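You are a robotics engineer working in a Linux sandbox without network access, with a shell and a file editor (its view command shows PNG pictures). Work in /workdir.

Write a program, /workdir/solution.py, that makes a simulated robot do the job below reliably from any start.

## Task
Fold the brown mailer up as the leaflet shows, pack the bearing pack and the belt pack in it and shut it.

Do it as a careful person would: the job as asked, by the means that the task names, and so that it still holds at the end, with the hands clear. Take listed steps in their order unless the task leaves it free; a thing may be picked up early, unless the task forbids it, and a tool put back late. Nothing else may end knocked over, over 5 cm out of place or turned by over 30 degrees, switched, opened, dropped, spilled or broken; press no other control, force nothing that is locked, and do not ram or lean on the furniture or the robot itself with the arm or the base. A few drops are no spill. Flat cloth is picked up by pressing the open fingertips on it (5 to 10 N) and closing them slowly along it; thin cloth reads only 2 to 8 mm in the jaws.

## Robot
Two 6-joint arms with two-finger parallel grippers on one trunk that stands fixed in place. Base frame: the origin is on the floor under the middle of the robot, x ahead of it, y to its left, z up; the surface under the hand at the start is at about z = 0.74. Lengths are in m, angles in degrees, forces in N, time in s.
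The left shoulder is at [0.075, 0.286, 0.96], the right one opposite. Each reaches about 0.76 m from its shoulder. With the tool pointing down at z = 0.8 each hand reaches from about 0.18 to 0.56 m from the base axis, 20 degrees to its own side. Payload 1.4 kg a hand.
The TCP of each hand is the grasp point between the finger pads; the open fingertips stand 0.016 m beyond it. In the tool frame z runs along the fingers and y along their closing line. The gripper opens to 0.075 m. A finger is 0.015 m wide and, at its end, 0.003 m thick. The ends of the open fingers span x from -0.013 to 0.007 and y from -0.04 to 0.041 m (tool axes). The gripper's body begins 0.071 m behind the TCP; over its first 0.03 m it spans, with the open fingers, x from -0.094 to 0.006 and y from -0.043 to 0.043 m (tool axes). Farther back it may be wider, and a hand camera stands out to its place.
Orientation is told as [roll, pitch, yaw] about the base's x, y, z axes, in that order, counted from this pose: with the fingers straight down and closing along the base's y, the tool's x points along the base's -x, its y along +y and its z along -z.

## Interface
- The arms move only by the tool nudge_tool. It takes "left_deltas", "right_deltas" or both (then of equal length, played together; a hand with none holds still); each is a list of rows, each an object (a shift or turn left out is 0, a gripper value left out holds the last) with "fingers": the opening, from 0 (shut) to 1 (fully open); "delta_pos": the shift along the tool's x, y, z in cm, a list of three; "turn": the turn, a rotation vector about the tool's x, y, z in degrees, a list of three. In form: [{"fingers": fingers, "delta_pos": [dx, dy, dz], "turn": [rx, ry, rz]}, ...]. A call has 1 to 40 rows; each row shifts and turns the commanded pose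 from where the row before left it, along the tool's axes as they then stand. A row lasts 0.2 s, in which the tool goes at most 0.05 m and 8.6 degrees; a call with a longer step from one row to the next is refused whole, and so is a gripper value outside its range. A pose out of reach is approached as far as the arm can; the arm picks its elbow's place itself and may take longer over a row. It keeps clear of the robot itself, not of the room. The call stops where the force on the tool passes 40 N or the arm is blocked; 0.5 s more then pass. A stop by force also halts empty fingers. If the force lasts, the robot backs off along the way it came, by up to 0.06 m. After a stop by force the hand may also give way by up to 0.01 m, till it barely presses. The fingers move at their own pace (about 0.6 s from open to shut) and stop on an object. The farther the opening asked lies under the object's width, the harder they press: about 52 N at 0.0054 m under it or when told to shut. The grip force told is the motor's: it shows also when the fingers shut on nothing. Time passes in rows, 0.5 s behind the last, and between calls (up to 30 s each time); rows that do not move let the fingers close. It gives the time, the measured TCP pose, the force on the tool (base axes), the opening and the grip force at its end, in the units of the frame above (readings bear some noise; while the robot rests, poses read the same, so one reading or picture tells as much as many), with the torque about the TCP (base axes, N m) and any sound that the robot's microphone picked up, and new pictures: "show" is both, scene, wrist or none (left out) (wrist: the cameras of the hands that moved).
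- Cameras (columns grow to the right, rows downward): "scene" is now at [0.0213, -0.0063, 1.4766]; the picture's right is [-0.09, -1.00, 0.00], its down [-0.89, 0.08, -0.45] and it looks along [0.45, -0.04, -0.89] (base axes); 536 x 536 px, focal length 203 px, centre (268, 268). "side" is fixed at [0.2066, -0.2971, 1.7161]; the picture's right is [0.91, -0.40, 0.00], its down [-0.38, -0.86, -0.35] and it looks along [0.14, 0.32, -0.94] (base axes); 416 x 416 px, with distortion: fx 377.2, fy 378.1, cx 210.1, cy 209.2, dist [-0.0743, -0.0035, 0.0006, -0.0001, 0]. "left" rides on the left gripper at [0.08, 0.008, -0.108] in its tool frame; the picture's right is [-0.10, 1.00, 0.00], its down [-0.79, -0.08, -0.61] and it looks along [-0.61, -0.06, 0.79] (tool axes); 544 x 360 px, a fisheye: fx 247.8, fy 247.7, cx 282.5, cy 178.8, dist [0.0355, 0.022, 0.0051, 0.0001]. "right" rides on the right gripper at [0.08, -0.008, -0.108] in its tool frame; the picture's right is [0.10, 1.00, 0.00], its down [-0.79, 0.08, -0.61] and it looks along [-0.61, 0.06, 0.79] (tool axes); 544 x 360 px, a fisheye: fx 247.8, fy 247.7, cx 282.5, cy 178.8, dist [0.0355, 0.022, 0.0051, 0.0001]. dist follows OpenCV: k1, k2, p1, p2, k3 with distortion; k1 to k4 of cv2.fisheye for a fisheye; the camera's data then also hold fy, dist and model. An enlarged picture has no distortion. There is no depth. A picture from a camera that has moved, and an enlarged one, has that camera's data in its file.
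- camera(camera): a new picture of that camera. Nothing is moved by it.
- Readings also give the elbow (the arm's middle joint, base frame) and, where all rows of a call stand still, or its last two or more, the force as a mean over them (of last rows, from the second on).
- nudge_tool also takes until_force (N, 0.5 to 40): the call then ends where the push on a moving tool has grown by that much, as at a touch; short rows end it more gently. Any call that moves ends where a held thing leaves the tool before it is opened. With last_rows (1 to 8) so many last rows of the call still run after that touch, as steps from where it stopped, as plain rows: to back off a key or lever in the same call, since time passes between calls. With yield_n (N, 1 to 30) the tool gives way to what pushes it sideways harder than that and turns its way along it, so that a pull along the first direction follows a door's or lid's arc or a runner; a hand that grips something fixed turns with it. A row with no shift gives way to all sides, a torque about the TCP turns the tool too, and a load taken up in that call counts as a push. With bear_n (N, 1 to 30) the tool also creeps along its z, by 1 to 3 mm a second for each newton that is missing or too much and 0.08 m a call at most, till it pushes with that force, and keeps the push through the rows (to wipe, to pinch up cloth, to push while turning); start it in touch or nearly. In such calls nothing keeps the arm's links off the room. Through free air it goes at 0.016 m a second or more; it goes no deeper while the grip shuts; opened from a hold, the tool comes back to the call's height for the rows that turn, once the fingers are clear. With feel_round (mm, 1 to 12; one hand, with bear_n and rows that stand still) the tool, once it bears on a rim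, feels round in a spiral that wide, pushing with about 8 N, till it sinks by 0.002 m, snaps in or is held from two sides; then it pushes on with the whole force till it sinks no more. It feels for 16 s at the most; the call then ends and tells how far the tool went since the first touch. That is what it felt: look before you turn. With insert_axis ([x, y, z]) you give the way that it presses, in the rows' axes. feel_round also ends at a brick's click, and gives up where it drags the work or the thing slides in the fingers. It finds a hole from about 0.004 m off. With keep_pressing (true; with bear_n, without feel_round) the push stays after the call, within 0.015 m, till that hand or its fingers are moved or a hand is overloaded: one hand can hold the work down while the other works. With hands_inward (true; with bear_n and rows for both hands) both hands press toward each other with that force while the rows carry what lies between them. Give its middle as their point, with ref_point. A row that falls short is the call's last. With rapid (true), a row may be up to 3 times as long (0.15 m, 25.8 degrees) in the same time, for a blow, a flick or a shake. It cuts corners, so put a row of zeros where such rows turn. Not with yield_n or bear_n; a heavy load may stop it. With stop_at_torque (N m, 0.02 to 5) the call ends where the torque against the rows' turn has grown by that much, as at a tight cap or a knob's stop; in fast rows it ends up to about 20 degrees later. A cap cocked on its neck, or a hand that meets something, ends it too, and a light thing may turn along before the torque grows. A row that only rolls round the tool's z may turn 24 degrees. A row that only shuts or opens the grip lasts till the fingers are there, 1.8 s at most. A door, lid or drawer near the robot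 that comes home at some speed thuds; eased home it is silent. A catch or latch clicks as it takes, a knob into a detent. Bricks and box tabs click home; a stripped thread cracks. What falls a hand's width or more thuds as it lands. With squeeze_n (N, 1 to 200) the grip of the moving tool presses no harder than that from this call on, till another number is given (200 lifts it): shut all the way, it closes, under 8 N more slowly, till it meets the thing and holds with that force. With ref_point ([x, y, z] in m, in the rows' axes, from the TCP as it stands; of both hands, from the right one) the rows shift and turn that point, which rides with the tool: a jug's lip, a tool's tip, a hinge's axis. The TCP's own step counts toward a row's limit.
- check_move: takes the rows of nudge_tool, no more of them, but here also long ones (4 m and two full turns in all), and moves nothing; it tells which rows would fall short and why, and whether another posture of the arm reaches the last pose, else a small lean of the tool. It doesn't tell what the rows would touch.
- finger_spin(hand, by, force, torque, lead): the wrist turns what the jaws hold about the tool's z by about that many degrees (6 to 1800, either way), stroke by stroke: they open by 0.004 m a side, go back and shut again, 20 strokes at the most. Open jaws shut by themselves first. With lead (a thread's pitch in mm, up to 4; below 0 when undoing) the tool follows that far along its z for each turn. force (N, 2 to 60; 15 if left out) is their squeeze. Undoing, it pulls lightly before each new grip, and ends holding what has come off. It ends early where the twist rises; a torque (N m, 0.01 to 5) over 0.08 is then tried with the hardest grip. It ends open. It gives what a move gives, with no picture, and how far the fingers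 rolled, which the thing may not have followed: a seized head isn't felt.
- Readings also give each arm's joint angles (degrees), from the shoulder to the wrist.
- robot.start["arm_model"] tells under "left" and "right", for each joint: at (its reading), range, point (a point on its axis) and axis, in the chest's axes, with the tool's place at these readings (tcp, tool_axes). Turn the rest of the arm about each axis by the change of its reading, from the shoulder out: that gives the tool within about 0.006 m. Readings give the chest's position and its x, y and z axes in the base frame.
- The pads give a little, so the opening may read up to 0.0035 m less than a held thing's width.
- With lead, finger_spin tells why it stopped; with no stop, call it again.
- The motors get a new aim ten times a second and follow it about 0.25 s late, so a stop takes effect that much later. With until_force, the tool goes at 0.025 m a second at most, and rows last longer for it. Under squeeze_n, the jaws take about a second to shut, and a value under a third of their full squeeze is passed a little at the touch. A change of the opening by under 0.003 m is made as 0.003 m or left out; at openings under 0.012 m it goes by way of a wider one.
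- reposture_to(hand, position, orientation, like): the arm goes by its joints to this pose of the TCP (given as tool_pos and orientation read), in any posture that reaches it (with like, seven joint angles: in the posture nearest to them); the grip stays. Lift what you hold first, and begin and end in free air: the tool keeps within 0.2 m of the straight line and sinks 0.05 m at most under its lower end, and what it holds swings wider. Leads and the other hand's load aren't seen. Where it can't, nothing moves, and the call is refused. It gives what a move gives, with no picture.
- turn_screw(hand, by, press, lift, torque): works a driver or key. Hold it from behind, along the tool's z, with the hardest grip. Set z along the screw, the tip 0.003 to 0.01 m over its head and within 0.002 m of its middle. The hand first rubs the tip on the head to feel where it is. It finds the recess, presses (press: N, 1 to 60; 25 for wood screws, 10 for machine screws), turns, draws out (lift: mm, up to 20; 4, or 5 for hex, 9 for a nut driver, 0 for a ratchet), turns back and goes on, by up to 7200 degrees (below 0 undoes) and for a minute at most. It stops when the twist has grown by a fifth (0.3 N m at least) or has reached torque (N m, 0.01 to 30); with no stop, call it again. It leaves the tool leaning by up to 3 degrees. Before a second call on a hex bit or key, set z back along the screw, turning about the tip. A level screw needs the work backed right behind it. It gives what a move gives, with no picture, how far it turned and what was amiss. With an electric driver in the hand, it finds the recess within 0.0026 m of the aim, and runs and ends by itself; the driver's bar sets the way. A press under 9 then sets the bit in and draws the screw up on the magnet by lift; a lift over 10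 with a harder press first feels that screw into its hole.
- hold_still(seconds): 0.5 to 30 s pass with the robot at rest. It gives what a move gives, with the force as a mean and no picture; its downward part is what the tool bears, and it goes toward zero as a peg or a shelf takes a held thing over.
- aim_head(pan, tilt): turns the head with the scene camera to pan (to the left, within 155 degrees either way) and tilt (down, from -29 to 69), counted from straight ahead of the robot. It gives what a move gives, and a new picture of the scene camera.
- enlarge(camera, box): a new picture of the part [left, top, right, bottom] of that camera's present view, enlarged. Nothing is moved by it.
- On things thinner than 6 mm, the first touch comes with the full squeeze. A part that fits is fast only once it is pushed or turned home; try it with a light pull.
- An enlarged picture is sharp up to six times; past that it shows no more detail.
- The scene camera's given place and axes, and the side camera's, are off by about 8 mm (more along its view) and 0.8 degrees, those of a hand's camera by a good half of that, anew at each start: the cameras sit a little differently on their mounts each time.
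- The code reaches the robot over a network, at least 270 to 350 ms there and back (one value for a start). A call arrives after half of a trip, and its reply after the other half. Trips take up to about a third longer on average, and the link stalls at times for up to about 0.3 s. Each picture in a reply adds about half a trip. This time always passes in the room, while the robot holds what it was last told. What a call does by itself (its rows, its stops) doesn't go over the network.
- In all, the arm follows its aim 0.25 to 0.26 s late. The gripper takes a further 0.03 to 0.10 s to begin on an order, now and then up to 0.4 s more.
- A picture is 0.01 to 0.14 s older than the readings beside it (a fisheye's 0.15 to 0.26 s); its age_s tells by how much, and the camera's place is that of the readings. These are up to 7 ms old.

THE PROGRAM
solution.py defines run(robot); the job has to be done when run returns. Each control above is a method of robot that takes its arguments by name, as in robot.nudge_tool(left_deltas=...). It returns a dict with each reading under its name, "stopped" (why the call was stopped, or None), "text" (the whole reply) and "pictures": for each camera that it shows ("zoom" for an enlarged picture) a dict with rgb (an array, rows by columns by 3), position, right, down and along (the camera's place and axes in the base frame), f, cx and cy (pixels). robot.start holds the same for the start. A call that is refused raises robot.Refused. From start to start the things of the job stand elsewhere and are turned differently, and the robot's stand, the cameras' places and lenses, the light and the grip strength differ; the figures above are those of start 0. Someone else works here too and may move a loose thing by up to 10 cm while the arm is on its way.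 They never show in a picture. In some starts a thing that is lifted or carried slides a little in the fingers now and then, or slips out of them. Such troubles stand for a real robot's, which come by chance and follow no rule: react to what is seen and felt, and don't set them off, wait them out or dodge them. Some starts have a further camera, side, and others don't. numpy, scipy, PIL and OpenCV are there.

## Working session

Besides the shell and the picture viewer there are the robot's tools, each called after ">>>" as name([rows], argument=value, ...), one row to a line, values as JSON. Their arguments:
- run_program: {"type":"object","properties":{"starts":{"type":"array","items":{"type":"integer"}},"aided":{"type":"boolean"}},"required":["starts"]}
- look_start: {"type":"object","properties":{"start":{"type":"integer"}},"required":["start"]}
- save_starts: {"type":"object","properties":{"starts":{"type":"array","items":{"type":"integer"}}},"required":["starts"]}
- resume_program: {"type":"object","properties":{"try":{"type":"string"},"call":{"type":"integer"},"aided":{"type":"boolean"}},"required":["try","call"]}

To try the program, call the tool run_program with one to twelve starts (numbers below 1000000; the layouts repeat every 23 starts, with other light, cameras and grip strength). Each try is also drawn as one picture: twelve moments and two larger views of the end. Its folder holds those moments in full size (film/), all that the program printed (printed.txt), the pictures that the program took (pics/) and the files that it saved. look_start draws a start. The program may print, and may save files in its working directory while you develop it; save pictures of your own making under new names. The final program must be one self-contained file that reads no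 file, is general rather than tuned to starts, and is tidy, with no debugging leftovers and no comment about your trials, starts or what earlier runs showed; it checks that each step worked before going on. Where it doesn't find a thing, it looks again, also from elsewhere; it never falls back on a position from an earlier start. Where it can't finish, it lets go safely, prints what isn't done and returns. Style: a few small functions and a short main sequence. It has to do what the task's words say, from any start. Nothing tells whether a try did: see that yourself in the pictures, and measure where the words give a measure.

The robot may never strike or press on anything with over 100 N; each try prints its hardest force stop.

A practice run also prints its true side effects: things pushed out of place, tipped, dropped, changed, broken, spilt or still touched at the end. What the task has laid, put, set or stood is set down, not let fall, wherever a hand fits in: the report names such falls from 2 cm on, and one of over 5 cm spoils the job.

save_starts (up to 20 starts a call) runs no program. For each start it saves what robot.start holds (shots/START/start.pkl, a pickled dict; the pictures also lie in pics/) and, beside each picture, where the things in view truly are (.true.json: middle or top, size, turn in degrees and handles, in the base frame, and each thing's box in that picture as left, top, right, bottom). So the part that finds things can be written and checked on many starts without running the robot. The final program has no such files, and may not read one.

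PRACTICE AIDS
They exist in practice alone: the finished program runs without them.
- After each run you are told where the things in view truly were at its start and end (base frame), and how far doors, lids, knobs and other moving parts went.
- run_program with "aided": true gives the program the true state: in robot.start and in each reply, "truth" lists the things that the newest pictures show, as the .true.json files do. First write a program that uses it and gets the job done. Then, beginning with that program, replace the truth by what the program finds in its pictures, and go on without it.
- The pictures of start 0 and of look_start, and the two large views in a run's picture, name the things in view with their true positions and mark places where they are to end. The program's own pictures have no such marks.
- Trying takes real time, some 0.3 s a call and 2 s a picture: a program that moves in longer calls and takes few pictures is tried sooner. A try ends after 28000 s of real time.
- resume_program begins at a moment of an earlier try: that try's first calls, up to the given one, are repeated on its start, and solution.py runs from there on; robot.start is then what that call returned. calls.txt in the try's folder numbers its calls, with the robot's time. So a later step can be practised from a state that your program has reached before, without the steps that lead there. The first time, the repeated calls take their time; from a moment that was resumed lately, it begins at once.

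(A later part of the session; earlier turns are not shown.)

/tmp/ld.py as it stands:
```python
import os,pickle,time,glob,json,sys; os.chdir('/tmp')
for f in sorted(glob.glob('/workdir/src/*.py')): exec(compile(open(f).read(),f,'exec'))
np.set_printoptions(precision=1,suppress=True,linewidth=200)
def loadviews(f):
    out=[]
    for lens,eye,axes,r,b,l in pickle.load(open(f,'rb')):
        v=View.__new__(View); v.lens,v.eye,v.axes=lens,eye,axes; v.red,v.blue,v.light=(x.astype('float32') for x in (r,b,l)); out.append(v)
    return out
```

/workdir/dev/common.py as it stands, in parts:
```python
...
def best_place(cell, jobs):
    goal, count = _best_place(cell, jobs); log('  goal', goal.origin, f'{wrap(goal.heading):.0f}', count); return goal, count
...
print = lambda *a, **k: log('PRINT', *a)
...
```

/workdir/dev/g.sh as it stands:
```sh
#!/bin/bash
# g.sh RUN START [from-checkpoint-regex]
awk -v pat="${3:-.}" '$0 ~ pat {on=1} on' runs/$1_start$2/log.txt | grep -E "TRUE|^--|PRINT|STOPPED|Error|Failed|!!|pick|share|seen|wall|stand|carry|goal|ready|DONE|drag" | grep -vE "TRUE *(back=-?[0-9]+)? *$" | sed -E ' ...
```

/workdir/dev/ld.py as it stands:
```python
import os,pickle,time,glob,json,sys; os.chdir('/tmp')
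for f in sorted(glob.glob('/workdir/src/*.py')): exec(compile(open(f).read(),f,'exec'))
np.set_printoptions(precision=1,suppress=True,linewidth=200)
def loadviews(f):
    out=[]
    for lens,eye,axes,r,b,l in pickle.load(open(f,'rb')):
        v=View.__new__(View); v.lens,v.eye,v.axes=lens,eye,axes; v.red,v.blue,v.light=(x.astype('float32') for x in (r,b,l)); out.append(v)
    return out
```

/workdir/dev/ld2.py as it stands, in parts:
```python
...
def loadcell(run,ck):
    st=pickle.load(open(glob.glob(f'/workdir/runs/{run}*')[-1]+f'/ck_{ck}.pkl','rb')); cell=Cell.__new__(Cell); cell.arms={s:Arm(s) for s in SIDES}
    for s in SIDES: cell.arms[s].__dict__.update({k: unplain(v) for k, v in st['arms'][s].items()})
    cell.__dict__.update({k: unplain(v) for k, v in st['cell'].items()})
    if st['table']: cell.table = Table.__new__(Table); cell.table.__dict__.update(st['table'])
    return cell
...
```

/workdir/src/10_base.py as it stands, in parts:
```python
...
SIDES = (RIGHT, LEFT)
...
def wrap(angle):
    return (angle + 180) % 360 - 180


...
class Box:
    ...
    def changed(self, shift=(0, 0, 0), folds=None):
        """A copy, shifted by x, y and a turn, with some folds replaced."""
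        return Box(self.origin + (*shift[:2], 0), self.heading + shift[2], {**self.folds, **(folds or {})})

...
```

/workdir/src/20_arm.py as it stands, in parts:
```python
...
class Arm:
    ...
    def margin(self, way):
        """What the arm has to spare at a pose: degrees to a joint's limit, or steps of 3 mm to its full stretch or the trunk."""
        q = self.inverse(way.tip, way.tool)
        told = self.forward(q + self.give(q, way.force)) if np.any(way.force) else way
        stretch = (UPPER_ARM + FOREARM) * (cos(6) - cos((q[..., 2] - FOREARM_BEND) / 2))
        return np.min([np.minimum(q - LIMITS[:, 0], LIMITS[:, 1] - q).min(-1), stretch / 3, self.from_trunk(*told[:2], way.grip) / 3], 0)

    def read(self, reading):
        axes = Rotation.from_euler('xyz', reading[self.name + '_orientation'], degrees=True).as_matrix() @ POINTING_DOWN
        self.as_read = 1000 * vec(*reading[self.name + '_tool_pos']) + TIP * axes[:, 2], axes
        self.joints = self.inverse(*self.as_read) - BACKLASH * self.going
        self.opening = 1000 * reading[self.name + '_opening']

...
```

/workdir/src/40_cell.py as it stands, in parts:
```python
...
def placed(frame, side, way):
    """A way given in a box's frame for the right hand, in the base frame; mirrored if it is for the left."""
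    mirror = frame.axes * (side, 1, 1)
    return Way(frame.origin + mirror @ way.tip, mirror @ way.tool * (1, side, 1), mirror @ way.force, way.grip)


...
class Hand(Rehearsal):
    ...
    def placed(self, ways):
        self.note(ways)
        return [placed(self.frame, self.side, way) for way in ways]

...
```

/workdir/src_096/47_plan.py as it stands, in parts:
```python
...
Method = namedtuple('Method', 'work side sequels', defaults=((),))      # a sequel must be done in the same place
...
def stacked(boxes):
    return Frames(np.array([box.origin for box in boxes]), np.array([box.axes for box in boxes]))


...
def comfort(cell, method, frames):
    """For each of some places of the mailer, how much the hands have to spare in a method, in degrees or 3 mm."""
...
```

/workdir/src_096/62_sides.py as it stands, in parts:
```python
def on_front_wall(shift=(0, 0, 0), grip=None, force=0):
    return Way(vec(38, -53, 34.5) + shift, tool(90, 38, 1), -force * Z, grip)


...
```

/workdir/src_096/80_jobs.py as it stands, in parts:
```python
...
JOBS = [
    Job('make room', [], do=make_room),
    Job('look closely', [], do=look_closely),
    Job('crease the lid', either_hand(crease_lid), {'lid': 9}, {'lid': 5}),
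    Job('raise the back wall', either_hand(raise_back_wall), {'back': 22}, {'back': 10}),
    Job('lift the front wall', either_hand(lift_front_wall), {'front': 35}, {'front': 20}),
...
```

```bash
cd /workdir && W=150 dev/g.sh 097 82 | tail -70; cat /tmp/t6.py; cat dev/ld2.py; ls runs/097_start82/
```

```text
 [417] TRUE [0.398, -0.11, 0.741] -4.0 tilt 0 backEL=90
 seen [ 399.7 -111.9 743.3] -4.3 lid=2 tuck=38
 seen [ 399.7 -112. 743.3] -4.2 tuck=55
 goal [ 422.9 -131.6 743.3] -5 1
 carry
 [425] TRUE [0.414, -0.123, 0.741] -5.0 tilt 0 
 seen [ 415.7 -124.8 743.3] -4.4 
 carry
 [432] TRUE [0.414, -0.123, 0.741] -4.0 tilt 0 
 seen [ 416.1 -125.1 743.3] -3.7 
 carry
 [439] TRUE [0.41, -0.122, 0.741] -4.0 tilt 0 
 seen [ 411.9 -123.4 743.3] -3.9 
 carry
 seen [ 412.2 -124.1 743.3] -3.4 
 carry
 [453] TRUE [0.412, -0.123, 0.741] -4.0 tilt 0 
 seen [ 413.8 -124.9 743.3] -4.2 
 carry
 [460] TRUE [0.411, -0.122, 0.741] -3.0 tilt 0 
 seen [ 413.1 -123.7 743.3] -3.3 
 carry
 [467] TRUE [0.407, -0.122, 0.741] -4.0 tilt 0 
 seen [ 409.5 -124. 743.3] -3.5 
 carry
 [474] TRUE [0.412, -0.122, 0.741] -4.0 tilt 0 
 seen [ 414.4 -123.9 743.3] -4.1 
 carry
 [481] TRUE [0.411, -0.121, 0.741] -4.0 tilt 0 
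 seen [ 413.5 -123.2 743.3] -3.3 
 carry
 [488] TRUE [0.412, -0.123, 0.741] -4.0 tilt 0 
 seen [ 414. -124.3 743.3] -3.7 
 carry
 [495] TRUE [0.41, -0.122, 0.741] -4.0 tilt 0 
 seen [ 411.6 -124. 743.3] -3.7 
 carry
 seen [ 412.5 -124.1 743.3] -3.4 
 carry
 [509] TRUE [0.411, -0.122, 0.741] -4.0 tilt 0 
 seen [ 412.8 -124.2 743.3] -3.8 
 carry
 [516] TRUE [0.412, -0.122, 0.741] -3.0 tilt 0 
 seen [ 414. -123.4 743.3] -3.0 
 carry
 [523] TRUE [0.409, -0.123, 0.741] -3.0 tilt 0 
 seen [ 410.7 -124.9 743.3] -3.2 
 carry
 [530] TRUE [0.411, -0.122, 0.741] -3.0 tilt 0 
 seen [ 413.5 -123.8 743.3] -3.2 
PRINT fold the wings: the mailer could not be brought to its place
 seen [ 413.6 -123.8 743.3] -3.2 lid=-1
 goal [ 422.9 -131.6 743.3] -5 1
 carry
 [540] TRUE [0.412, -0.124, 0.741] -4.0 tilt 0 
 seen [ 413.8 -125.6 743.3] -4.0 
 carry
 [547] TRUE [0.413, -0.125, 0.741] -4.0 tilt 0 
 seen [ 415.1 -126.5 743.3] -3.9 
 carry
 [554] TRUE [0.411, -0.125, 0.741] -4.0 tilt 0 
 seen [ 413.5 -126.5 743.3] -4.1 
 carry
 [561] TRUE [0.412, -0.125, 0.741] -4.0 tilt 0 
 seen [ 414.2 -126.6 743.3] -4.1 
 carry
STOPPED + n], **kw)
 if s.t > CAP and k != 'enlarge': raise TimeoutError('cap')
TimeoutError: cap
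 [563] TRUE back=90 tuck=50
exec(open('/workdir/dev/plan.py').read().split("if __name__")[0])
def world(s):
    c=loadcell(s,'cal'); return c.box,c.packs,c.table
class Sim2(Sim):
    def __init__(s,start):
        super().__init__(start); s.parked_swing=loadcell(start,'cal').parked_swing if hasattr(loadcell(start,'cal'),'parked_swing') else {1:-68,-1:0}
Sim_=Sim; Sim=Sim2
for s in sys.argv[1:]: sim(s)
exec(open('/tmp/ld.py').read())
from PIL import Image
def unplain(o): return Way(*o[1]) if o[0] == 'Way' else Box(*o[1:]) if o[0] == 'Box' else {k: unplain(v) for k, v in o[1].items()} if o[0] == 'dict' else o[1]
def loadcell(run,ck):
    st=pickle.load(open(glob.glob(f'/workdir/runs/{run}*')[-1]+f'/ck_{ck}.pkl','rb')); cell=Cell.__new__(Cell); cell.arms={s:Arm(s) for s in SIDES}
    for s in SIDES: cell.arms[s].__dict__.update({k: unplain(v) for k, v in st['arms'][s].items()})
    cell.__dict__.update({k: unplain(v) for k, v in st['cell'].items()})
    if st['table']: cell.table = Table.__new__(Table); cell.table.__dict__.update(st['table'])
    return cell
def loadpic(f):
    j=json.load(open(f[:-4]+'.json')); j['rgb']=np.array(Image.open(f).convert('RGB')); return j
calls.txt
ck_cal.pkl
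ck_j0.pkl
ck_j1.pkl
ck_j10.pkl
ck_j11.pkl
ck_j12.pkl
ck_j13.pkl
ck_j14.pkl
ck_j15.pkl
ck_j2.pkl
ck_j3.pkl
ck_j4.pkl
ck_j5.pkl
ck_j6.pkl
ck_j7.pkl
ck_j8.pkl
ck_j9.pkl
ck_pre10_250.pkl
ck_pre11_294.pkl
ck_pre12_314.pkl
ck_pre15_400.pkl
ck_pre2_68.pkl
ck_pre2_92.pkl
ck_pre2_98.pkl
ck_pre3_120.pkl
ck_pre4_129.pkl
ck_pre4_140.pkl
ck_pre5_156.pkl
ck_pre6_173.pkl
ck_pre7_185.pkl
ck_pre8_213.pkl
ck_pre9_237.pkl
ck_stop.pkl
film
film.png
log.txt
pics
printed.txt
solution.py
truths.pkl
```

```bash
cd /workdir && cat src/65_lid.py && cat > /tmp/t7.py <<'EOF'
exec(open('/workdir/dev/ld2.py').read())
cell=loadcell('097_start82','stop')
print(cell.box.origin, cell.box.heading, cell.box.folds)
print(vars(cell.table))
goal,count=best_place(cell,JOBS[16:])
print(goal.origin,goal.heading,count)
for nm,b in (('now',cell.box),('goal',goal)):
  for w in (fold_wings,shut_lid):
    for s in SIDES:
        print(nm,w.__name__,s,comfort(cell,Method(w,s),stacked([b])))
EOF
time python3 /tmp/t7.py
```

```text
# ---------------------------------------------------------------- the lid
# A flap of the lid is given by a point of its crease, the way out from there, the hand's lean, how far from
# the crease it is gripped, and how far it is turned.

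Flap = namedtuple('Flap', 'hinge outward lean reach turn')
TUCK, WING = Flap(vec(42, 0, 101.7), Z, 78, 22, 92), Flap(vec(77, 0, 48), X, 69, 27, 100)


def at_lid(hand, way, lean=None):
    """A way that is given from the hinge of an upright lid, for the lid as it leans."""
    turn = spin((lid_lean(hand) if lean is None else lean) * X)
    return Way(swung(vec(0, 52.5, 1.5), Y, 58, hand.fold('back')) + turn @ way.tip, turn @ way.tool, turn @ way.force, way.grip)


def at_flap(hand, flap, reach, grip, angle=0, back=0, ahead=0, force=0, lean=None):
    """The fingers on both sides of a flap that is folded by the angle.  They may be drawn back, or set ahead of its plane."""
    turn = spin(angle * np.cross(Y, flap.outward))
    tip = reach * flap.outward - ahead * Y - back * tool(90, flap.lean)[:, 2]
    axes = tool(90, flap.lean - max(tip[0], 0) / 6)
    return at_lid(hand, Way(flap.hinge + turn @ tip, turn @ axes, -force * flap.outward, grip), lean)


def bearing_down(way):
    return way._replace(force=-5 * Z)


def hold_lid(hand):
    """Pinches the lid and its flat wing from the side."""
    hand.fly(at_flap(hand, WING, 70, 60))
    hand.pinch(at_flap(hand, WING, -23, 60))
    hand.move(bearing_down(at_flap(hand, WING, -23, SHUT)))


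def lean_lid(hand, lean):
    """Swings the lid, which the hand holds by a wing's crease."""
    leans = np.linspace(lid_lean(hand), lean, 6)
    hand.move(*[bearing_down(at_flap(hand, WING, -23, SHUT, lean=lean)) for lean in leans], pace=15)
    hand.assume({'lid': lean + 90 - hand.fold('back')})


def let_rise(hand):
    """Opens in front of the lid, so that a wing that was pressed flat on it can rise, and draws back."""
    hand.move(*[at_flap(hand, WING, -23, grip, ahead=max(grip / 2 - 5, 0)) for grip in (SHUT, 25, 50, OPEN, OPEN)],
              at_flap(hand, WING, -15, OPEN, back=88, ahead=28))


def turn_flap(hand, flap, start=0):
    """Turns a flap in the fingers, and lets go of it where it will rest."""
    rest = 0.6 * flap.turn - 12
    hand.fly(at_flap(hand, flap, flap.reach, 50, start, 55))
    hand.pinch(at_flap(hand, flap, flap.reach, 50, start))
    hand.move(*[at_flap(hand, flap, flap.reach, SHUT, angle) for angle in (*np.linspace(start, flap.turn, 10), *np.linspace(flap.turn, rest, 5))])
    hand.move(at_flap(hand, flap, flap.reach, 30, rest), at_flap(hand, flap, flap.reach, 30, rest, 60))


def bend_on(hand, flap, *stages):
    """With the fingers astride the lid, the front one bends a half folded flap on."""
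    hand.move(at_flap(hand, flap, 52, 42, back=50, ahead=5), at_flap(hand, flap, 52, 42, ahead=5))
    hand.move(*[at_flap(hand, flap, reach, grip, ahead=ahead, force=force) for reach, grip, ahead, force in ((24, 42, 5, 0), *stages)], pace=8, braced=True)


def fold_tuck(hand, holder):
    """The lid is held leaning back at first, which spares the wrist of the hand that turns the flap.
    The flap is not pressed flat, as its spring against the front wall is what will keep the lid shut."""
    hold_lid(holder)
    hand.look()
    lean_lid(holder, -12)
    turn_flap(hand, TUCK, max(hand.fold('tuck'), 0))
    lean_lid(holder, 3)
    bend_on(hand, TUCK, (0, 42, 5, 3.6), (-10, 42, 5, 4.3), (-10, 42, 5, 4.3), (24, 42, 5, 0), (45, 42, 5, 0))
    hand.leave(55)
    let_rise(holder)
    holder.park()
    hand.look('lid', 'tuck')
    if hand.fold('tuck') > 18:
        hand.assume({'tuck': RESTING['tuck']})


def fold_wings(hand, holder):
    """Each hand in turn holds the lid while the other folds a wing.  The last one also bends the lid forward."""
    hold_lid(holder)
    hand.look()
    for worker, other in ((hand, holder), (holder, hand)):
        turn_flap(worker, WING)
        worker.assume({'wing': 55})
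        bend_on(worker, WING, (2, 42, 5, 2.6), (-12, 38, 7, 3.2), (-27, 28, 10, 2.9), (-27, 28, 10, 2.9), (-27, SHUT, 0, 2), (-23, SHUT, 0, 0))
        worker.check_grip(2)
        worker.assume({'wing': RESTING['wing']})
        worker.move(bearing_down(at_flap(worker, WING, -23, SHUT)))
        let_rise(other)
    hand.park()
    lean_lid(holder, 58)
    lean_lid(holder, 22)
    let_rise(holder)
    holder.park()


def shut_lid(hand, helper):
    """One fingertip bends the tuck flap in, till that is past the front wall, while the other leads the lid down.
    The helper keeps the mailer from being pushed away."""
    def on_tuck(lean, angle, tilt, grip, push, clear=0):
        point = vec(0, 0, 101.7) + spin(angle * X) @ vec(0, 2 + clear, 33)
        force = -push * unit(point) - max(lean - 42, 0) / 25 * Y
        return at_lid(hand, with_pad(point - 12 * X, tool(90, 20, tilt), -Y, force, grip), lean)

    def on_lid(lean, tilt, grip, force):
        return with_pad(at_lid(hand, Way(vec(-12, 2, 68), POINTING_DOWN), lean).tip, tool(90, 20, -tilt), Y, -force * Z, grip)

    behind = [Way(vec(*tip), tool(0, 2, 55), grip=50) for tip in ((125, 80, 80), (10, 76, 36), (10, 63, 36))]
    helper.fly(behind[0])
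    helper.move(*behind[1:])
    hand.look()
    start = np.clip(lid_lean(hand), 20, 52)
    hand.fly(on_tuck(start, 45, 2, 46, 0, 32))
    hand.move(on_tuck(start, 50, 12, 46, 0, 8), *[on_tuck(max(lean, start), *stage) for lean, *stage in (
        (20, 62, 17, 46, 0.5), (25, 76, 25, 47, 2.5), (34, 92, 36, 48, 4), (38, 108, 32, 39, 3.5), (42, 122, 29, 33, 3),
        (55, 122, 29, 33, 2.5), (66, 120, 29, 33, 2))], on_lid(70, 22, 38, 1.5), on_lid(73, 5, 50, 1.5), pace=8, braced=True)
    hand.move(*[on_lid(lean, 0, 64, force) for lean, force in ((78, 2), (86, 2.5), (92, 5), (92, 5))], pace=10, braced=True)
    hand.assume({'tuck': 90})
    hand.leave()
    helper.move(*behind[::-1])
    helper.park()


def is_lid_down(cell):
    """A shut lid is plain from above.  One that stands ajar shows its front crease, or the inside, across the mailer."""
    view = cell.look(cell.box.origin, 150)
    light = view.sample(view.project(cell.box.point([[(x, y, 61) for x in range(-60, 61, 4)] for y in range(-43, 43)])))[2].mean(1)
    return abs(light[4:] - light[:-4]).max() < 0.07


[ 414.2 -126.6  743.3] -4.138734606265664 {'floor': 0, 'lid': np.float64(-0.8078400601657316), 'back': 90, 'front': 90, ('front ear', 1): 90, ('front ear', -1): 90, ('back ear', 1): 90, ('back ear', -1): 90, ('outer', 1): 90, ('rim', 1): 81, ('inner', 1): 99, ('outer', -1): 90, ('rim', -1): 81, ('inner', -1): 99, 'tuck': 55}
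{'inward': np.complex128(0.7071067811865476-0.7071067811865475j), 'edge': np.float64(337.0874755694605), 'end': np.float64(-374.05948724768365), 'free': array([[False, False, False, ...,  True,  True,  True],
       [False, False, False, ...,  True,  True,  True],
       [False, False, False, ...,  True,  True,  True],
       ...,
       [False, False, False, ...,  True,  True,  True],
       [False, False, False, ...,  True,  True,  True],
       [False, False, False, ...,  True,  True,  True]], shape=(334, 567)), 'distances': array([[-312. , -309. , -306. , ..., 1012. , 1013.8, 1015.6],
       [-312.6, -309.6, -306.6, ..., 1009.6, 1011.4, 1013.2],
       [-313.2, -310.2, -307.2, ..., 1007.2, 1009. , 1010.8],
       ...,
       [-348. , -348. , -348. , ...,  385.2,  388.2,  391.2],
       [-351. , -351. , -351. , ...,  384.6,  387.6,  390.6],
       [-354. , -354. , -354. , ...,  384. ,  387. ,  390. ]], shape=(334, 567), dtype=float32)}
[ 422.9 -131.6  743.3] -4.999999999999985 1
now fold_wings 1 [7.3]
now fold_wings -1 [-0.4]
now shut_lid 1 [3.1]
now shut_lid -1 [-0.9]
goal fold_wings 1 [7.7]
goal fold_wings -1 [0.5]
goal shut_lid 1 [6.3]
goal shut_lid -1 [-0.9]
real	0m3.543s
user	0m3.356s
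sys	0m0.160s
```

```bash
cd /workdir && cat src/40_cell.py && grep -n "def on_front_wall" -A32 src/60_fold.py; grep -n "def way_to_go" -B8 -A8 src/*.py
```

```text
# ---------------------------------------------------------------- the robot

OPEN, SHUT = 75, 0


class Cell:
    """The robot, and what is known of the table and the mailer."""

    def __init__(self, robot):
        self.robot, self.reading = robot, robot.start
        self.arms = {side: Arm(side) for side in SIDES}
        self.head, self.head_errors = View(robot.start['pictures']['scene']), np.zeros((2, 3))
        self.box = self.table = None
        self.sightings, self.sounds, self.packs = [], [], {}
        self.note(robot.start)
        self.take_as_told(self.arms.values())
        self.parked_swing = {RIGHT: min(0, self.arms[RIGHT].joints[0]), LEFT: 0}

    def note(self, reading):
        self.reading = reading
        self.sounds += re.findall('heard: (.*)', reading['text'])
        for arm in self.arms.values():
            arm.read(reading)

    def take_as_told(self, arms):
        """Takes the measured poses for the commanded ones, as the robot does after a stop."""
        for arm in arms:
            tip, axes = arm.as_read
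            arm.command = tip - TIP * axes[:, 2], axes

    def play(self, steps, settle=1, **options):
        """Runs the steps of one or both arms.  A call ends early if card gives way in the fingers, or if friction
        keeps a hand a few degrees off its command; the rest then follows."""
        done, count = 0, max(map(len, steps.values())) + settle
        while done < count:
            plans = {self.arms[side]: self.arms[side].rows((part + part[-1:] * count)[done:min(count, done + 40)]) for side, part in steps.items()}
            self.note(self.robot.nudge_tool(**{arm.name + '_deltas': [row for row, _ in plan] for arm, plan in plans.items()}, **options))
            stopped, text = self.reading['stopped'] or '', self.reading['text']
            paused = re.search(r'row (\d+).*(left the tool|short by 0\.0 m and \d\.)', stopped or text)
            if not paused and (stopped or 'short' in text):
                self.take_as_told(self.arms.values() if stopped else plans)
                for arm in plans:
                    arm.aim = Way(*arm.pose())
                    arm.most_lead *= 0.9 if 'blocked' in stopped else 1
                raise Failed(f'a move was cut short: {stopped or "out of reach"}')
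            ran = int(paused[1]) if paused else min(40, count - done)
            for arm, plan in plans.items():
                arm.command, arm.aim, arm.going, arm.turning_point = plan[ran - 1][1]
            if stopped:
                self.take_as_told(self.arms.values())
                steps = {side: steps.get(side, [arm.aim]) for side, arm in self.arms.items()}
            done += ran

    def check_reach(self, side, ways):
        if min(self.arms[side].margin(way) for way in ways) < 0:
            raise Failed(f'the {self.arms[side].name} hand cannot reach its work')

    def move(self, side, *ways, pace=25, braced=False, **options):
        """Moves a hand along straight lines.  If braced, the other hand pushes back as hard as this one pushes."""
        self.check_reach(side, ways)
        steps = {side: self.arms[side].steps(ways, pace)}
        if braced:
            steps[-side] = [self.arms[-side].aim._replace(force=step.force * (-1, -1, 0)) for step in steps[side]]
        self.play(steps, **options)

    def fly(self, goals):
        """Moves hands through free air, each by its ways in turn."""
        steps, starts = {}, {}
        for side, ways in goals.items():
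            self.check_reach(side, ways)
            arm, steps[side] = copy.copy(self.arms[side]), []
            for way in ways:
                steps[side] += arm.glide(way)
                arm.aim = way
            starts[side] = arm.solve(steps[side][-3:][0]) if len(steps[side]) > 2 else arm.joints
        self.play(steps, settle=2)
        for side, start in starts.items():
            self.arms[side].learn_lag(self.arms[side].joints - start)

    def parking(self, side):
        """Ahead of the shoulder, or as far to the right as the arm stood at first, where the table reaches round to that side."""
        swing = spin(self.parked_swing[side] * Z)
        return Way(self.arms[side].shoulder + swing @ vec(165, 0, -30), swing @ POINTING_DOWN)

    def park(self, *sides):
        self.fly({side: [self.parking(side)._replace(grip=SHUT)] for side in sides})

    def repose(self, side):
        """Sends a hand to its parking pose by its joints, which also makes its command known."""
        arm, way = self.arms[side], self.parking(side)
        like = list(arm.solve(way))
        self.note(self.robot.reposture_to(hand=arm.name, position=list((way.tip + TIP * Z) / 1000),
                                          orientation=[0, 0, float(self.parked_swing[side])], like=like[:2] + [0] + like[2:]))
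        arm.command, arm.aim = (way.tip + TIP * Z, way.tool), Way(*arm.pose())
        arm.going, arm.turning_point = np.zeros(6), arm.joints

    def withdraw(self):
        """Sets down a pack that is held, lets go, draws both hands back along their fingers and parks them, wherever they were stopped."""
        def as_far_as_it_goes(side, *ways, **options):
            self.arms[side].aim = Way(*self.arms[side].pose())
            with suppress(Failed):
                self.play({side: self.arms[side].steps(ways, 25)}, **options)

        for side, arm in self.arms.items():
            tip, axes = arm.pose()
            if self.box and arm.opening > 30 and self.reading[arm.name + '_grasp_force'] > 8:
                as_far_as_it_goes(side, Way(vec(*tip[:2], self.box.origin[2]), axes), until_force=15)
                tip, axes = arm.pose()
            if np.linalg.norm(tip - self.parking(side).tip) > 60:
                letting_go = Way(tip, axes, grip=min(arm.opening + 40, OPEN) if arm.opening > 1 else SHUT)
                as_far_as_it_goes(side, *[Way(tip, axes)] * 3, *[letting_go] * 3, Way(tip - 140 * axes[:, 2], axes))
        for side in SIDES:
            self.repose(side)

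    def look(self, point, radius):
        """An enlarged picture from the head, of a ball round the point."""
        self.head.correct(self.head_errors)
        centre, half = self.head.project(point), radius * self.head.lens['f'] / ((point - self.head.eye) @ self.head.axes[:, 2])
        corners = np.clip(np.r_[centre - half, centre + half], 0, 2 * self.head.lens['cx'])
        return View(self.robot.enlarge(camera='scene', box=[int(c) for c in corners])['pictures']['zoom']).correct(self.head_errors)

    def overview(self):
        return View(self.robot.camera(camera='scene')['pictures']['scene']).correct(self.head_errors)

    def track(self, *creases, alone=False):
        """Looks where the mailer is now and how far the named creases are folded; searches for it if it was moved."""
        for attempt in range(3):
            guess = search_mailer(self.overview(), self.box, 60)[1] if attempt else self.box
            found = fit_mailer(self.look(guess.point((0, 30, 20)), 260), guess, creases, alone and not attempt)
            if found:
                self.box = found
                return
        raise Failed('the mailer is not where, or not folded as, it should be')

    def look_from_hand(self, side):
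        arm = self.arms[side]
        return View(self.robot.camera(camera=arm.name)['pictures'][arm.name], arm).correct(arm.errors)


def placed(frame, side, way):
    """A way given in a box's frame for the right hand, in the base frame; mirrored if it is for the left."""
    mirror = frame.axes * (side, 1, 1)
    return Way(frame.origin + mirror @ way.tip, mirror @ way.tool * (1, side, 1), mirror @ way.force, way.grip)


class Rehearsal:
    """Stands in for a hand and only notes the ways that it is sent."""

    def __init__(self, side, frame):
        self.side, self.frame, self.ways = side, frame, []

    def note(self, ways):
        for way in ways:
            self.ways.append(way._replace(grip=self.ways[-1].grip) if way.grip is None and self.ways else way)

    def fly(self, *ways):
        self.note(ways)

    def move(self, *ways, **manner):
        self.note(ways)

    def park(self):
        pass

    def look(self, *kinds):
        pass

    def check_grip(self, layers):
        pass

    def heard(self, sound):
        return False

    def crease(self, kind):
        return kind if kind in PANELS else (kind, self.side)

    def fold(self, kind):
        return self.frame.folds.get(self.crease(kind), 0)

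    def assume(self, folds):
        """Notes how some creases on this hand's side must stand now."""
        self.frame.folds.update({self.crease(kind): angle for kind, angle in folds.items()})

    def press(self, point, axes, force, grip):
        """Comes down on a point and presses on it."""
        self.fly(Way(point + 40 * Z, axes, grip=grip))
        self.move(Way(point + 10 * Z, axes), Way(point, axes), Way(point, axes), Way(point, axes, -force * Z), pace=12)

    def pinch(self, *ways):
        self.move(*ways, ways[-1]._replace(grip=SHUT))
        self.check_grip(1)

    def back_off(self, distance=70):
        tip, axes, *_ = self.ways[-1]
        self.move(Way(tip, axes), Way(tip - distance * axes[:, 2], axes))

    def leave(self, distance=70):
        self.back_off(distance)
        self.park()


class Hand(Rehearsal):
    """A hand at work.  Its ways are written as for the right hand, in the mailer's frame or another."""

    def __init__(self, cell, side, frame=None):
        super().__init__(side, frame or cell.box)
        self.cell, self.arm, self.sounds_before = cell, cell.arms[side], len(cell.sounds)

    def placed(self, ways):
        self.note(ways)
        return [placed(self.frame, self.side, way) for way in ways]

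    def fly(self, *ways):
        self.cell.fly({self.side: self.placed(ways)})

    def move(self, *ways, **manner):
        self.cell.move(self.side, *self.placed(ways), **manner)

    def check_grip(self, layers):
        if not 2.1 * layers - 1.3 < self.arm.opening < layers * CARD + 1.5 * layers ** 2:
            raise Failed(f'the {self.arm.name} hand does not hold the card as it should')

    def park(self):
        self.cell.park(self.side)

    def look(self, *kinds):
        """Sets the frame anew where the mailer is seen now.  The named creases on this hand's side may have changed."""
        self.cell.track(*map(self.crease, kinds), alone=True)
        self.frame = self.cell.box

    def assume(self, folds):
        super().assume(folds)
        self.cell.box.folds.update({self.crease(kind): angle for kind, angle in folds.items()})

    def heard(self, sound):
        """Whether a sound was heard since this hand began its work."""
        return any(sound in text for text in self.cell.sounds[self.sounds_before:])

    def miss(self):
        """How far the fingertips are from where they were sent."""
        return (self.arm.pose()[0] - self.arm.aim.tip) @ self.frame.axes * (self.side, 1, 1)
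src/45_table.py-64-def centre_and_turn(box):
src/45_table.py-65-    return flat(box.point(box.middle())), flat(box.axes[:, 0])
src/45_table.py-66-
src/45_table.py-67-
src/45_table.py-68-def room_for(cell, places):
src/45_table.py-69-    return np.min([cell.table.room(places)] + [abs(places - flat(pack.origin)) - 40 for pack in cell.packs.values()], 0)
src/45_table.py-70-
src/45_table.py-71-
src/45_table.py:72:def way_to_go(centre, turn, goal):
src/45_table.py-73-    """About how far the mailer has yet to be dragged; turning it also shifts it."""
src/45_table.py-74-    goal_centre, goal_turn = centre_and_turn(goal)
src/45_table.py-75-    shift, swing = abs(centre - goal_centre), 125 * abs(np.angle(turn / goal_turn))
src/45_table.py-76-    return np.maximum(shift, swing) + 0.3 * (shift + swing)
src/45_table.py-77-
src/45_table.py-78-
src/45_table.py-79-def plan_stroke(cell, goal):
src/45_table.py-80-    """The best stroke of one fingertip, behind which the card trails: the hand, the tip's path and the mailer after it."""
```

```bash
cd /workdir && cat >> /tmp/t7.py <<'EOF'
shift = np.r_[(goal.origin - cell.box.origin)[:2], wrap(goal.heading - cell.box.heading)]
frames = [cell.box.changed(share * shift) for share in np.linspace(0, 1, 13)]
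paths = {side: [placed(frame, side, on_front_wall(0*Z)) for frame in frames] for side in SIDES}
print({side: np.round([cell.arms[side].margin(way) for way in paths[side]],1) for side in SIDES})
EOF
python3 /tmp/t7.py | tail -5; for r in 096 097 094 095; do for d in runs/${r}_*; do s=${d##*start}; echo == $d; W=100 dev/g.sh $r $s | grep -B1 -A4 "^ goal" | grep -E "goal|carry|seen" | awk '/goal/{g=$0; n=0} /carry/{c=1; next} /seen/{ if(c){print g " -> " $0}; c=0}' ; done; done 2>/dev/null | cut -c1-110
```

```text
goal fold_wings 1 [7.7]
goal fold_wings -1 [0.5]
goal shut_lid 1 [6.3]
goal shut_lid -1 [-0.9]
{1: array([42.6, 42.8, 43.1, 43.3, 43.5, 43.7, 43.9, 44.1, 44.4, 44.6, 44.8, 45. , 45.2]), -1: array([41.2, 40.9, 40.6, 40.3, 40. , 39.7, 39.3, 39. , 38.7, 38.4, 38.1, 37.8, 37.5])}
== runs/096_start104
 goal [402.5 3. 743.9] 0 9 ->  seen [395.2 3.9 743.9] 0.1 lid=4 back=23
 goal [432.5 -77. 743.9] 0 3 ->  seen [425.3 -67.2 743.9] 0.7 
== runs/096_start74
 goal [349.5 -63. 745.7] 0 1 ->  seen [353.9 -62.6 745.7] 0.0 lid=18
 goal [389.5 -43. 745.7] 0 2 ->  seen [380.6 -42.3 745.7] 0.5 front=78
 goal [409.5 -3. 745.7] 0 9 ->  seen [406.6 -4.5 745.7] 0.2 lid=-2
== runs/096_start80
 goal [ 397.6 -132.6 743.3] -24 1 ->  seen [ 394. -129.3 743.3] -24.0 
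 goal [446.3 -96.2 743.3] -14 1 ->  seen [446.5 -56.9 743.3] -13.2 lid=-31 back=123 front=78
 goal [ 418.6 -125.1 743.3] 6 2 ->  seen [ 412.6 -114.6 743.3] 6.8 
 goal [418. -96.8 743.3] -4 8 ->  seen [412.3 -96.3 743.3] -4.2 frontEL=93
== runs/096_start82
== runs/096_start83
== runs/096_start91
== runs/096_start95
 goal [394.4 5. 741.8] 1 9 ->  seen [396.6 5.7 741.8] 0.9 
 goal [433.7 65.5 741.8] 1 3 ->  seen [430.6 62.9 741.8] -0.2 
== runs/096_start98
 goal [401.5 0. 743.2] 0 9 ->  seen [407.8 -7.5 743.2] -2.5 lid=6 back=21
 goal [431.5 -60. 743.2] 0 3 ->  seen [425.7 -51.2 743.2] 0.6 
== runs/097_start101
 goal [394.5 3.2 743.7] 0 9 ->  seen [397.5 9.8 743.7] 0.5 lid=7 back=21
 goal [434.9 -76.6 743.7] 0 3 ->  seen [428.3 -71.8 743.7] 0.7 
== runs/097_start82
 goal [ 429.9 -195.3 743.3] -15 2 ->  seen [ 426.5 -186.6 743.3] -14.0 
 goal [ 408.7 -145.8 743.3] 5 1 ->  seen [ 411.3 -146. 743.3] 4.9 
 goal [ 437. -174.1 743.3] -15 3 ->  seen [ 431.4 -165.2 743.3] -13.9 back=72 backEL=84
 goal [ 472.4 -152.8 743.3] 15 3 ->  seen [ 467.1 -148.3 743.3] 15.2 
 goal [ 408.7 -117.5 743.3] -5 1 ->  seen [ 406.3 -118.3 743.3] -4.6 
 goal [ 422.9 -131.6 743.3] -5 1 ->  seen [ 415.7 -124.8 743.3] -4.4 
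 goal [ 422.9 -131.6 743.3] -5 1 ->  seen [ 413.6 -123.8 743.3] -3.2 lid=-1
 goal [ 422.9 -131.6 743.3] -5 1 ->  seen [ 413.8 -125.6 743.3] -4.0 
== runs/097_start83
 goal [ 441.3 -148.3 743. ] -14 2 ->  seen [ 437.8 -141.1 743. ] -13.9 
 goal [ 413. -148.5 743. ] 6 2 ->  seen [ 414.6 -143.3 743. ] 6.1 
 goal [ 441.3 -148.3 743. ] -14 2 ->  seen [ 437.3 -148.7 743. ] -14.4 back=73
 goal [ 483.3 -105.5 743. ] 16 3 ->  seen [ 477.1 -104.2 743. ] 15.1 
 goal [412.5 -91.9 743. ] -4 3 ->  seen [413.1 -92.3 743. ] -4.6 
== runs/097_start91
 goal [ 441.7 -184.2 742.6] -16 2 ->  seen [ 432.2 -174.6 742.6] 345.0 lid=-1 back=32 frontER=-24
 goal [ 441.7 -184.2 742.6] -16 2 ->  seen [ 435. -174.4 742.6] 346.0 back=71 front=80 frontER=88 backER=85
 goal [ 406.8 -148.4 742.6] 4 1 ->  seen [ 401.5 -146.6 742.6] 364.1 
 goal [ 434.7 -177.1 742.6] -16 3 ->  seen [ 430.4 -170. 742.6] 345.4 back=70 backEL=87
 goal [ 470.4 -156.3 742.6] 14 3 ->  seen [ 464.8 -150.9 742.6] 374.2 
 goal [ 407.2 -120.2 742.6] -6 1 ->  seen [ 402.2 -121.7 742.6] 354.0 
 goal [ 421.2 -134.5 742.6] -6 1 ->  seen [ 415.6 -128.7 742.6] 354.3 
== runs/094_start70
 goal [402.5 -3. 743.2] 0 9 ->  seen [405.5 -5.7 743.2] -0.4 lid=2 back=25
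 goal [432.5 -63. 743.2] 0 3 ->  seen [427.1 -56.7 743.2] 0.3 
== runs/094_start72
== runs/094_start74
 goal [356.3 -61. 745.6] -0 1 ->  seen [364.9 -64.2 745.6] -0.2 lid=20
 goal [396.4 -41.2 745.6] -0 2 ->  seen [386.9 -41. 745.6] -0.6 front=79
 goal [396.4 -41.2 745.6] -0 2 ->  seen [388.1 -32.7 745.6] 0.0 
 goal [406.6 -1.3 745.6] -0 9 ->  seen [403.3 -1.2 745.6] -0.2 back=74 frontEL=93
 goal [406.8 38.7 745.6] -0 8 ->  seen [400.3 46.6 745.6] -0.1 frontEL=75
 goal [406.8 38.7 745.6] -0 8 ->  seen [398.3 47.3 745.6] 0.4 back=84 frontEL=71 backER=86 backEL=84 rimR=-4 i
 goal [406.8 38.7 745.6] -0 8 ->  seen [399. 48. 745.6] 0.5 rimR=-1 innerR=2
== runs/094_start75
== runs/094_start76
 goal [376.5 3. 743.2] 0 4 ->  seen [380.5 3.1 743.2] -0.8 
 goal [436.5 23. 743.2] 0 8 ->  seen [430.6 27.5 743.2] -0.6 
== runs/094_start80
== runs/094_start81
== runs/094_start82
== runs/094_start83
== runs/094_start84
 goal [430.4 -19.9 744.7] -10 2 ->  seen [428.9 -15.6 744.7] -10.2 
 goal [410.5 0.2 744.7] -0 10 ->  seen [411.5 1.6 744.7] -1.2 
 goal [430. -59.9 744.7] -0 7 ->  seen [425.3 -52.3 744.7] -0.2 
== runs/094_start89
 goal [389.4 4.3 745.9] -1 3 ->  seen [390.3 10.2 745.9] -0.6 
 goal [409.9 44. 745.9] -1 9 ->  seen [411.3 43.7 745.9] -1.3 
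== runs/094_start91
== runs/095_start74
```

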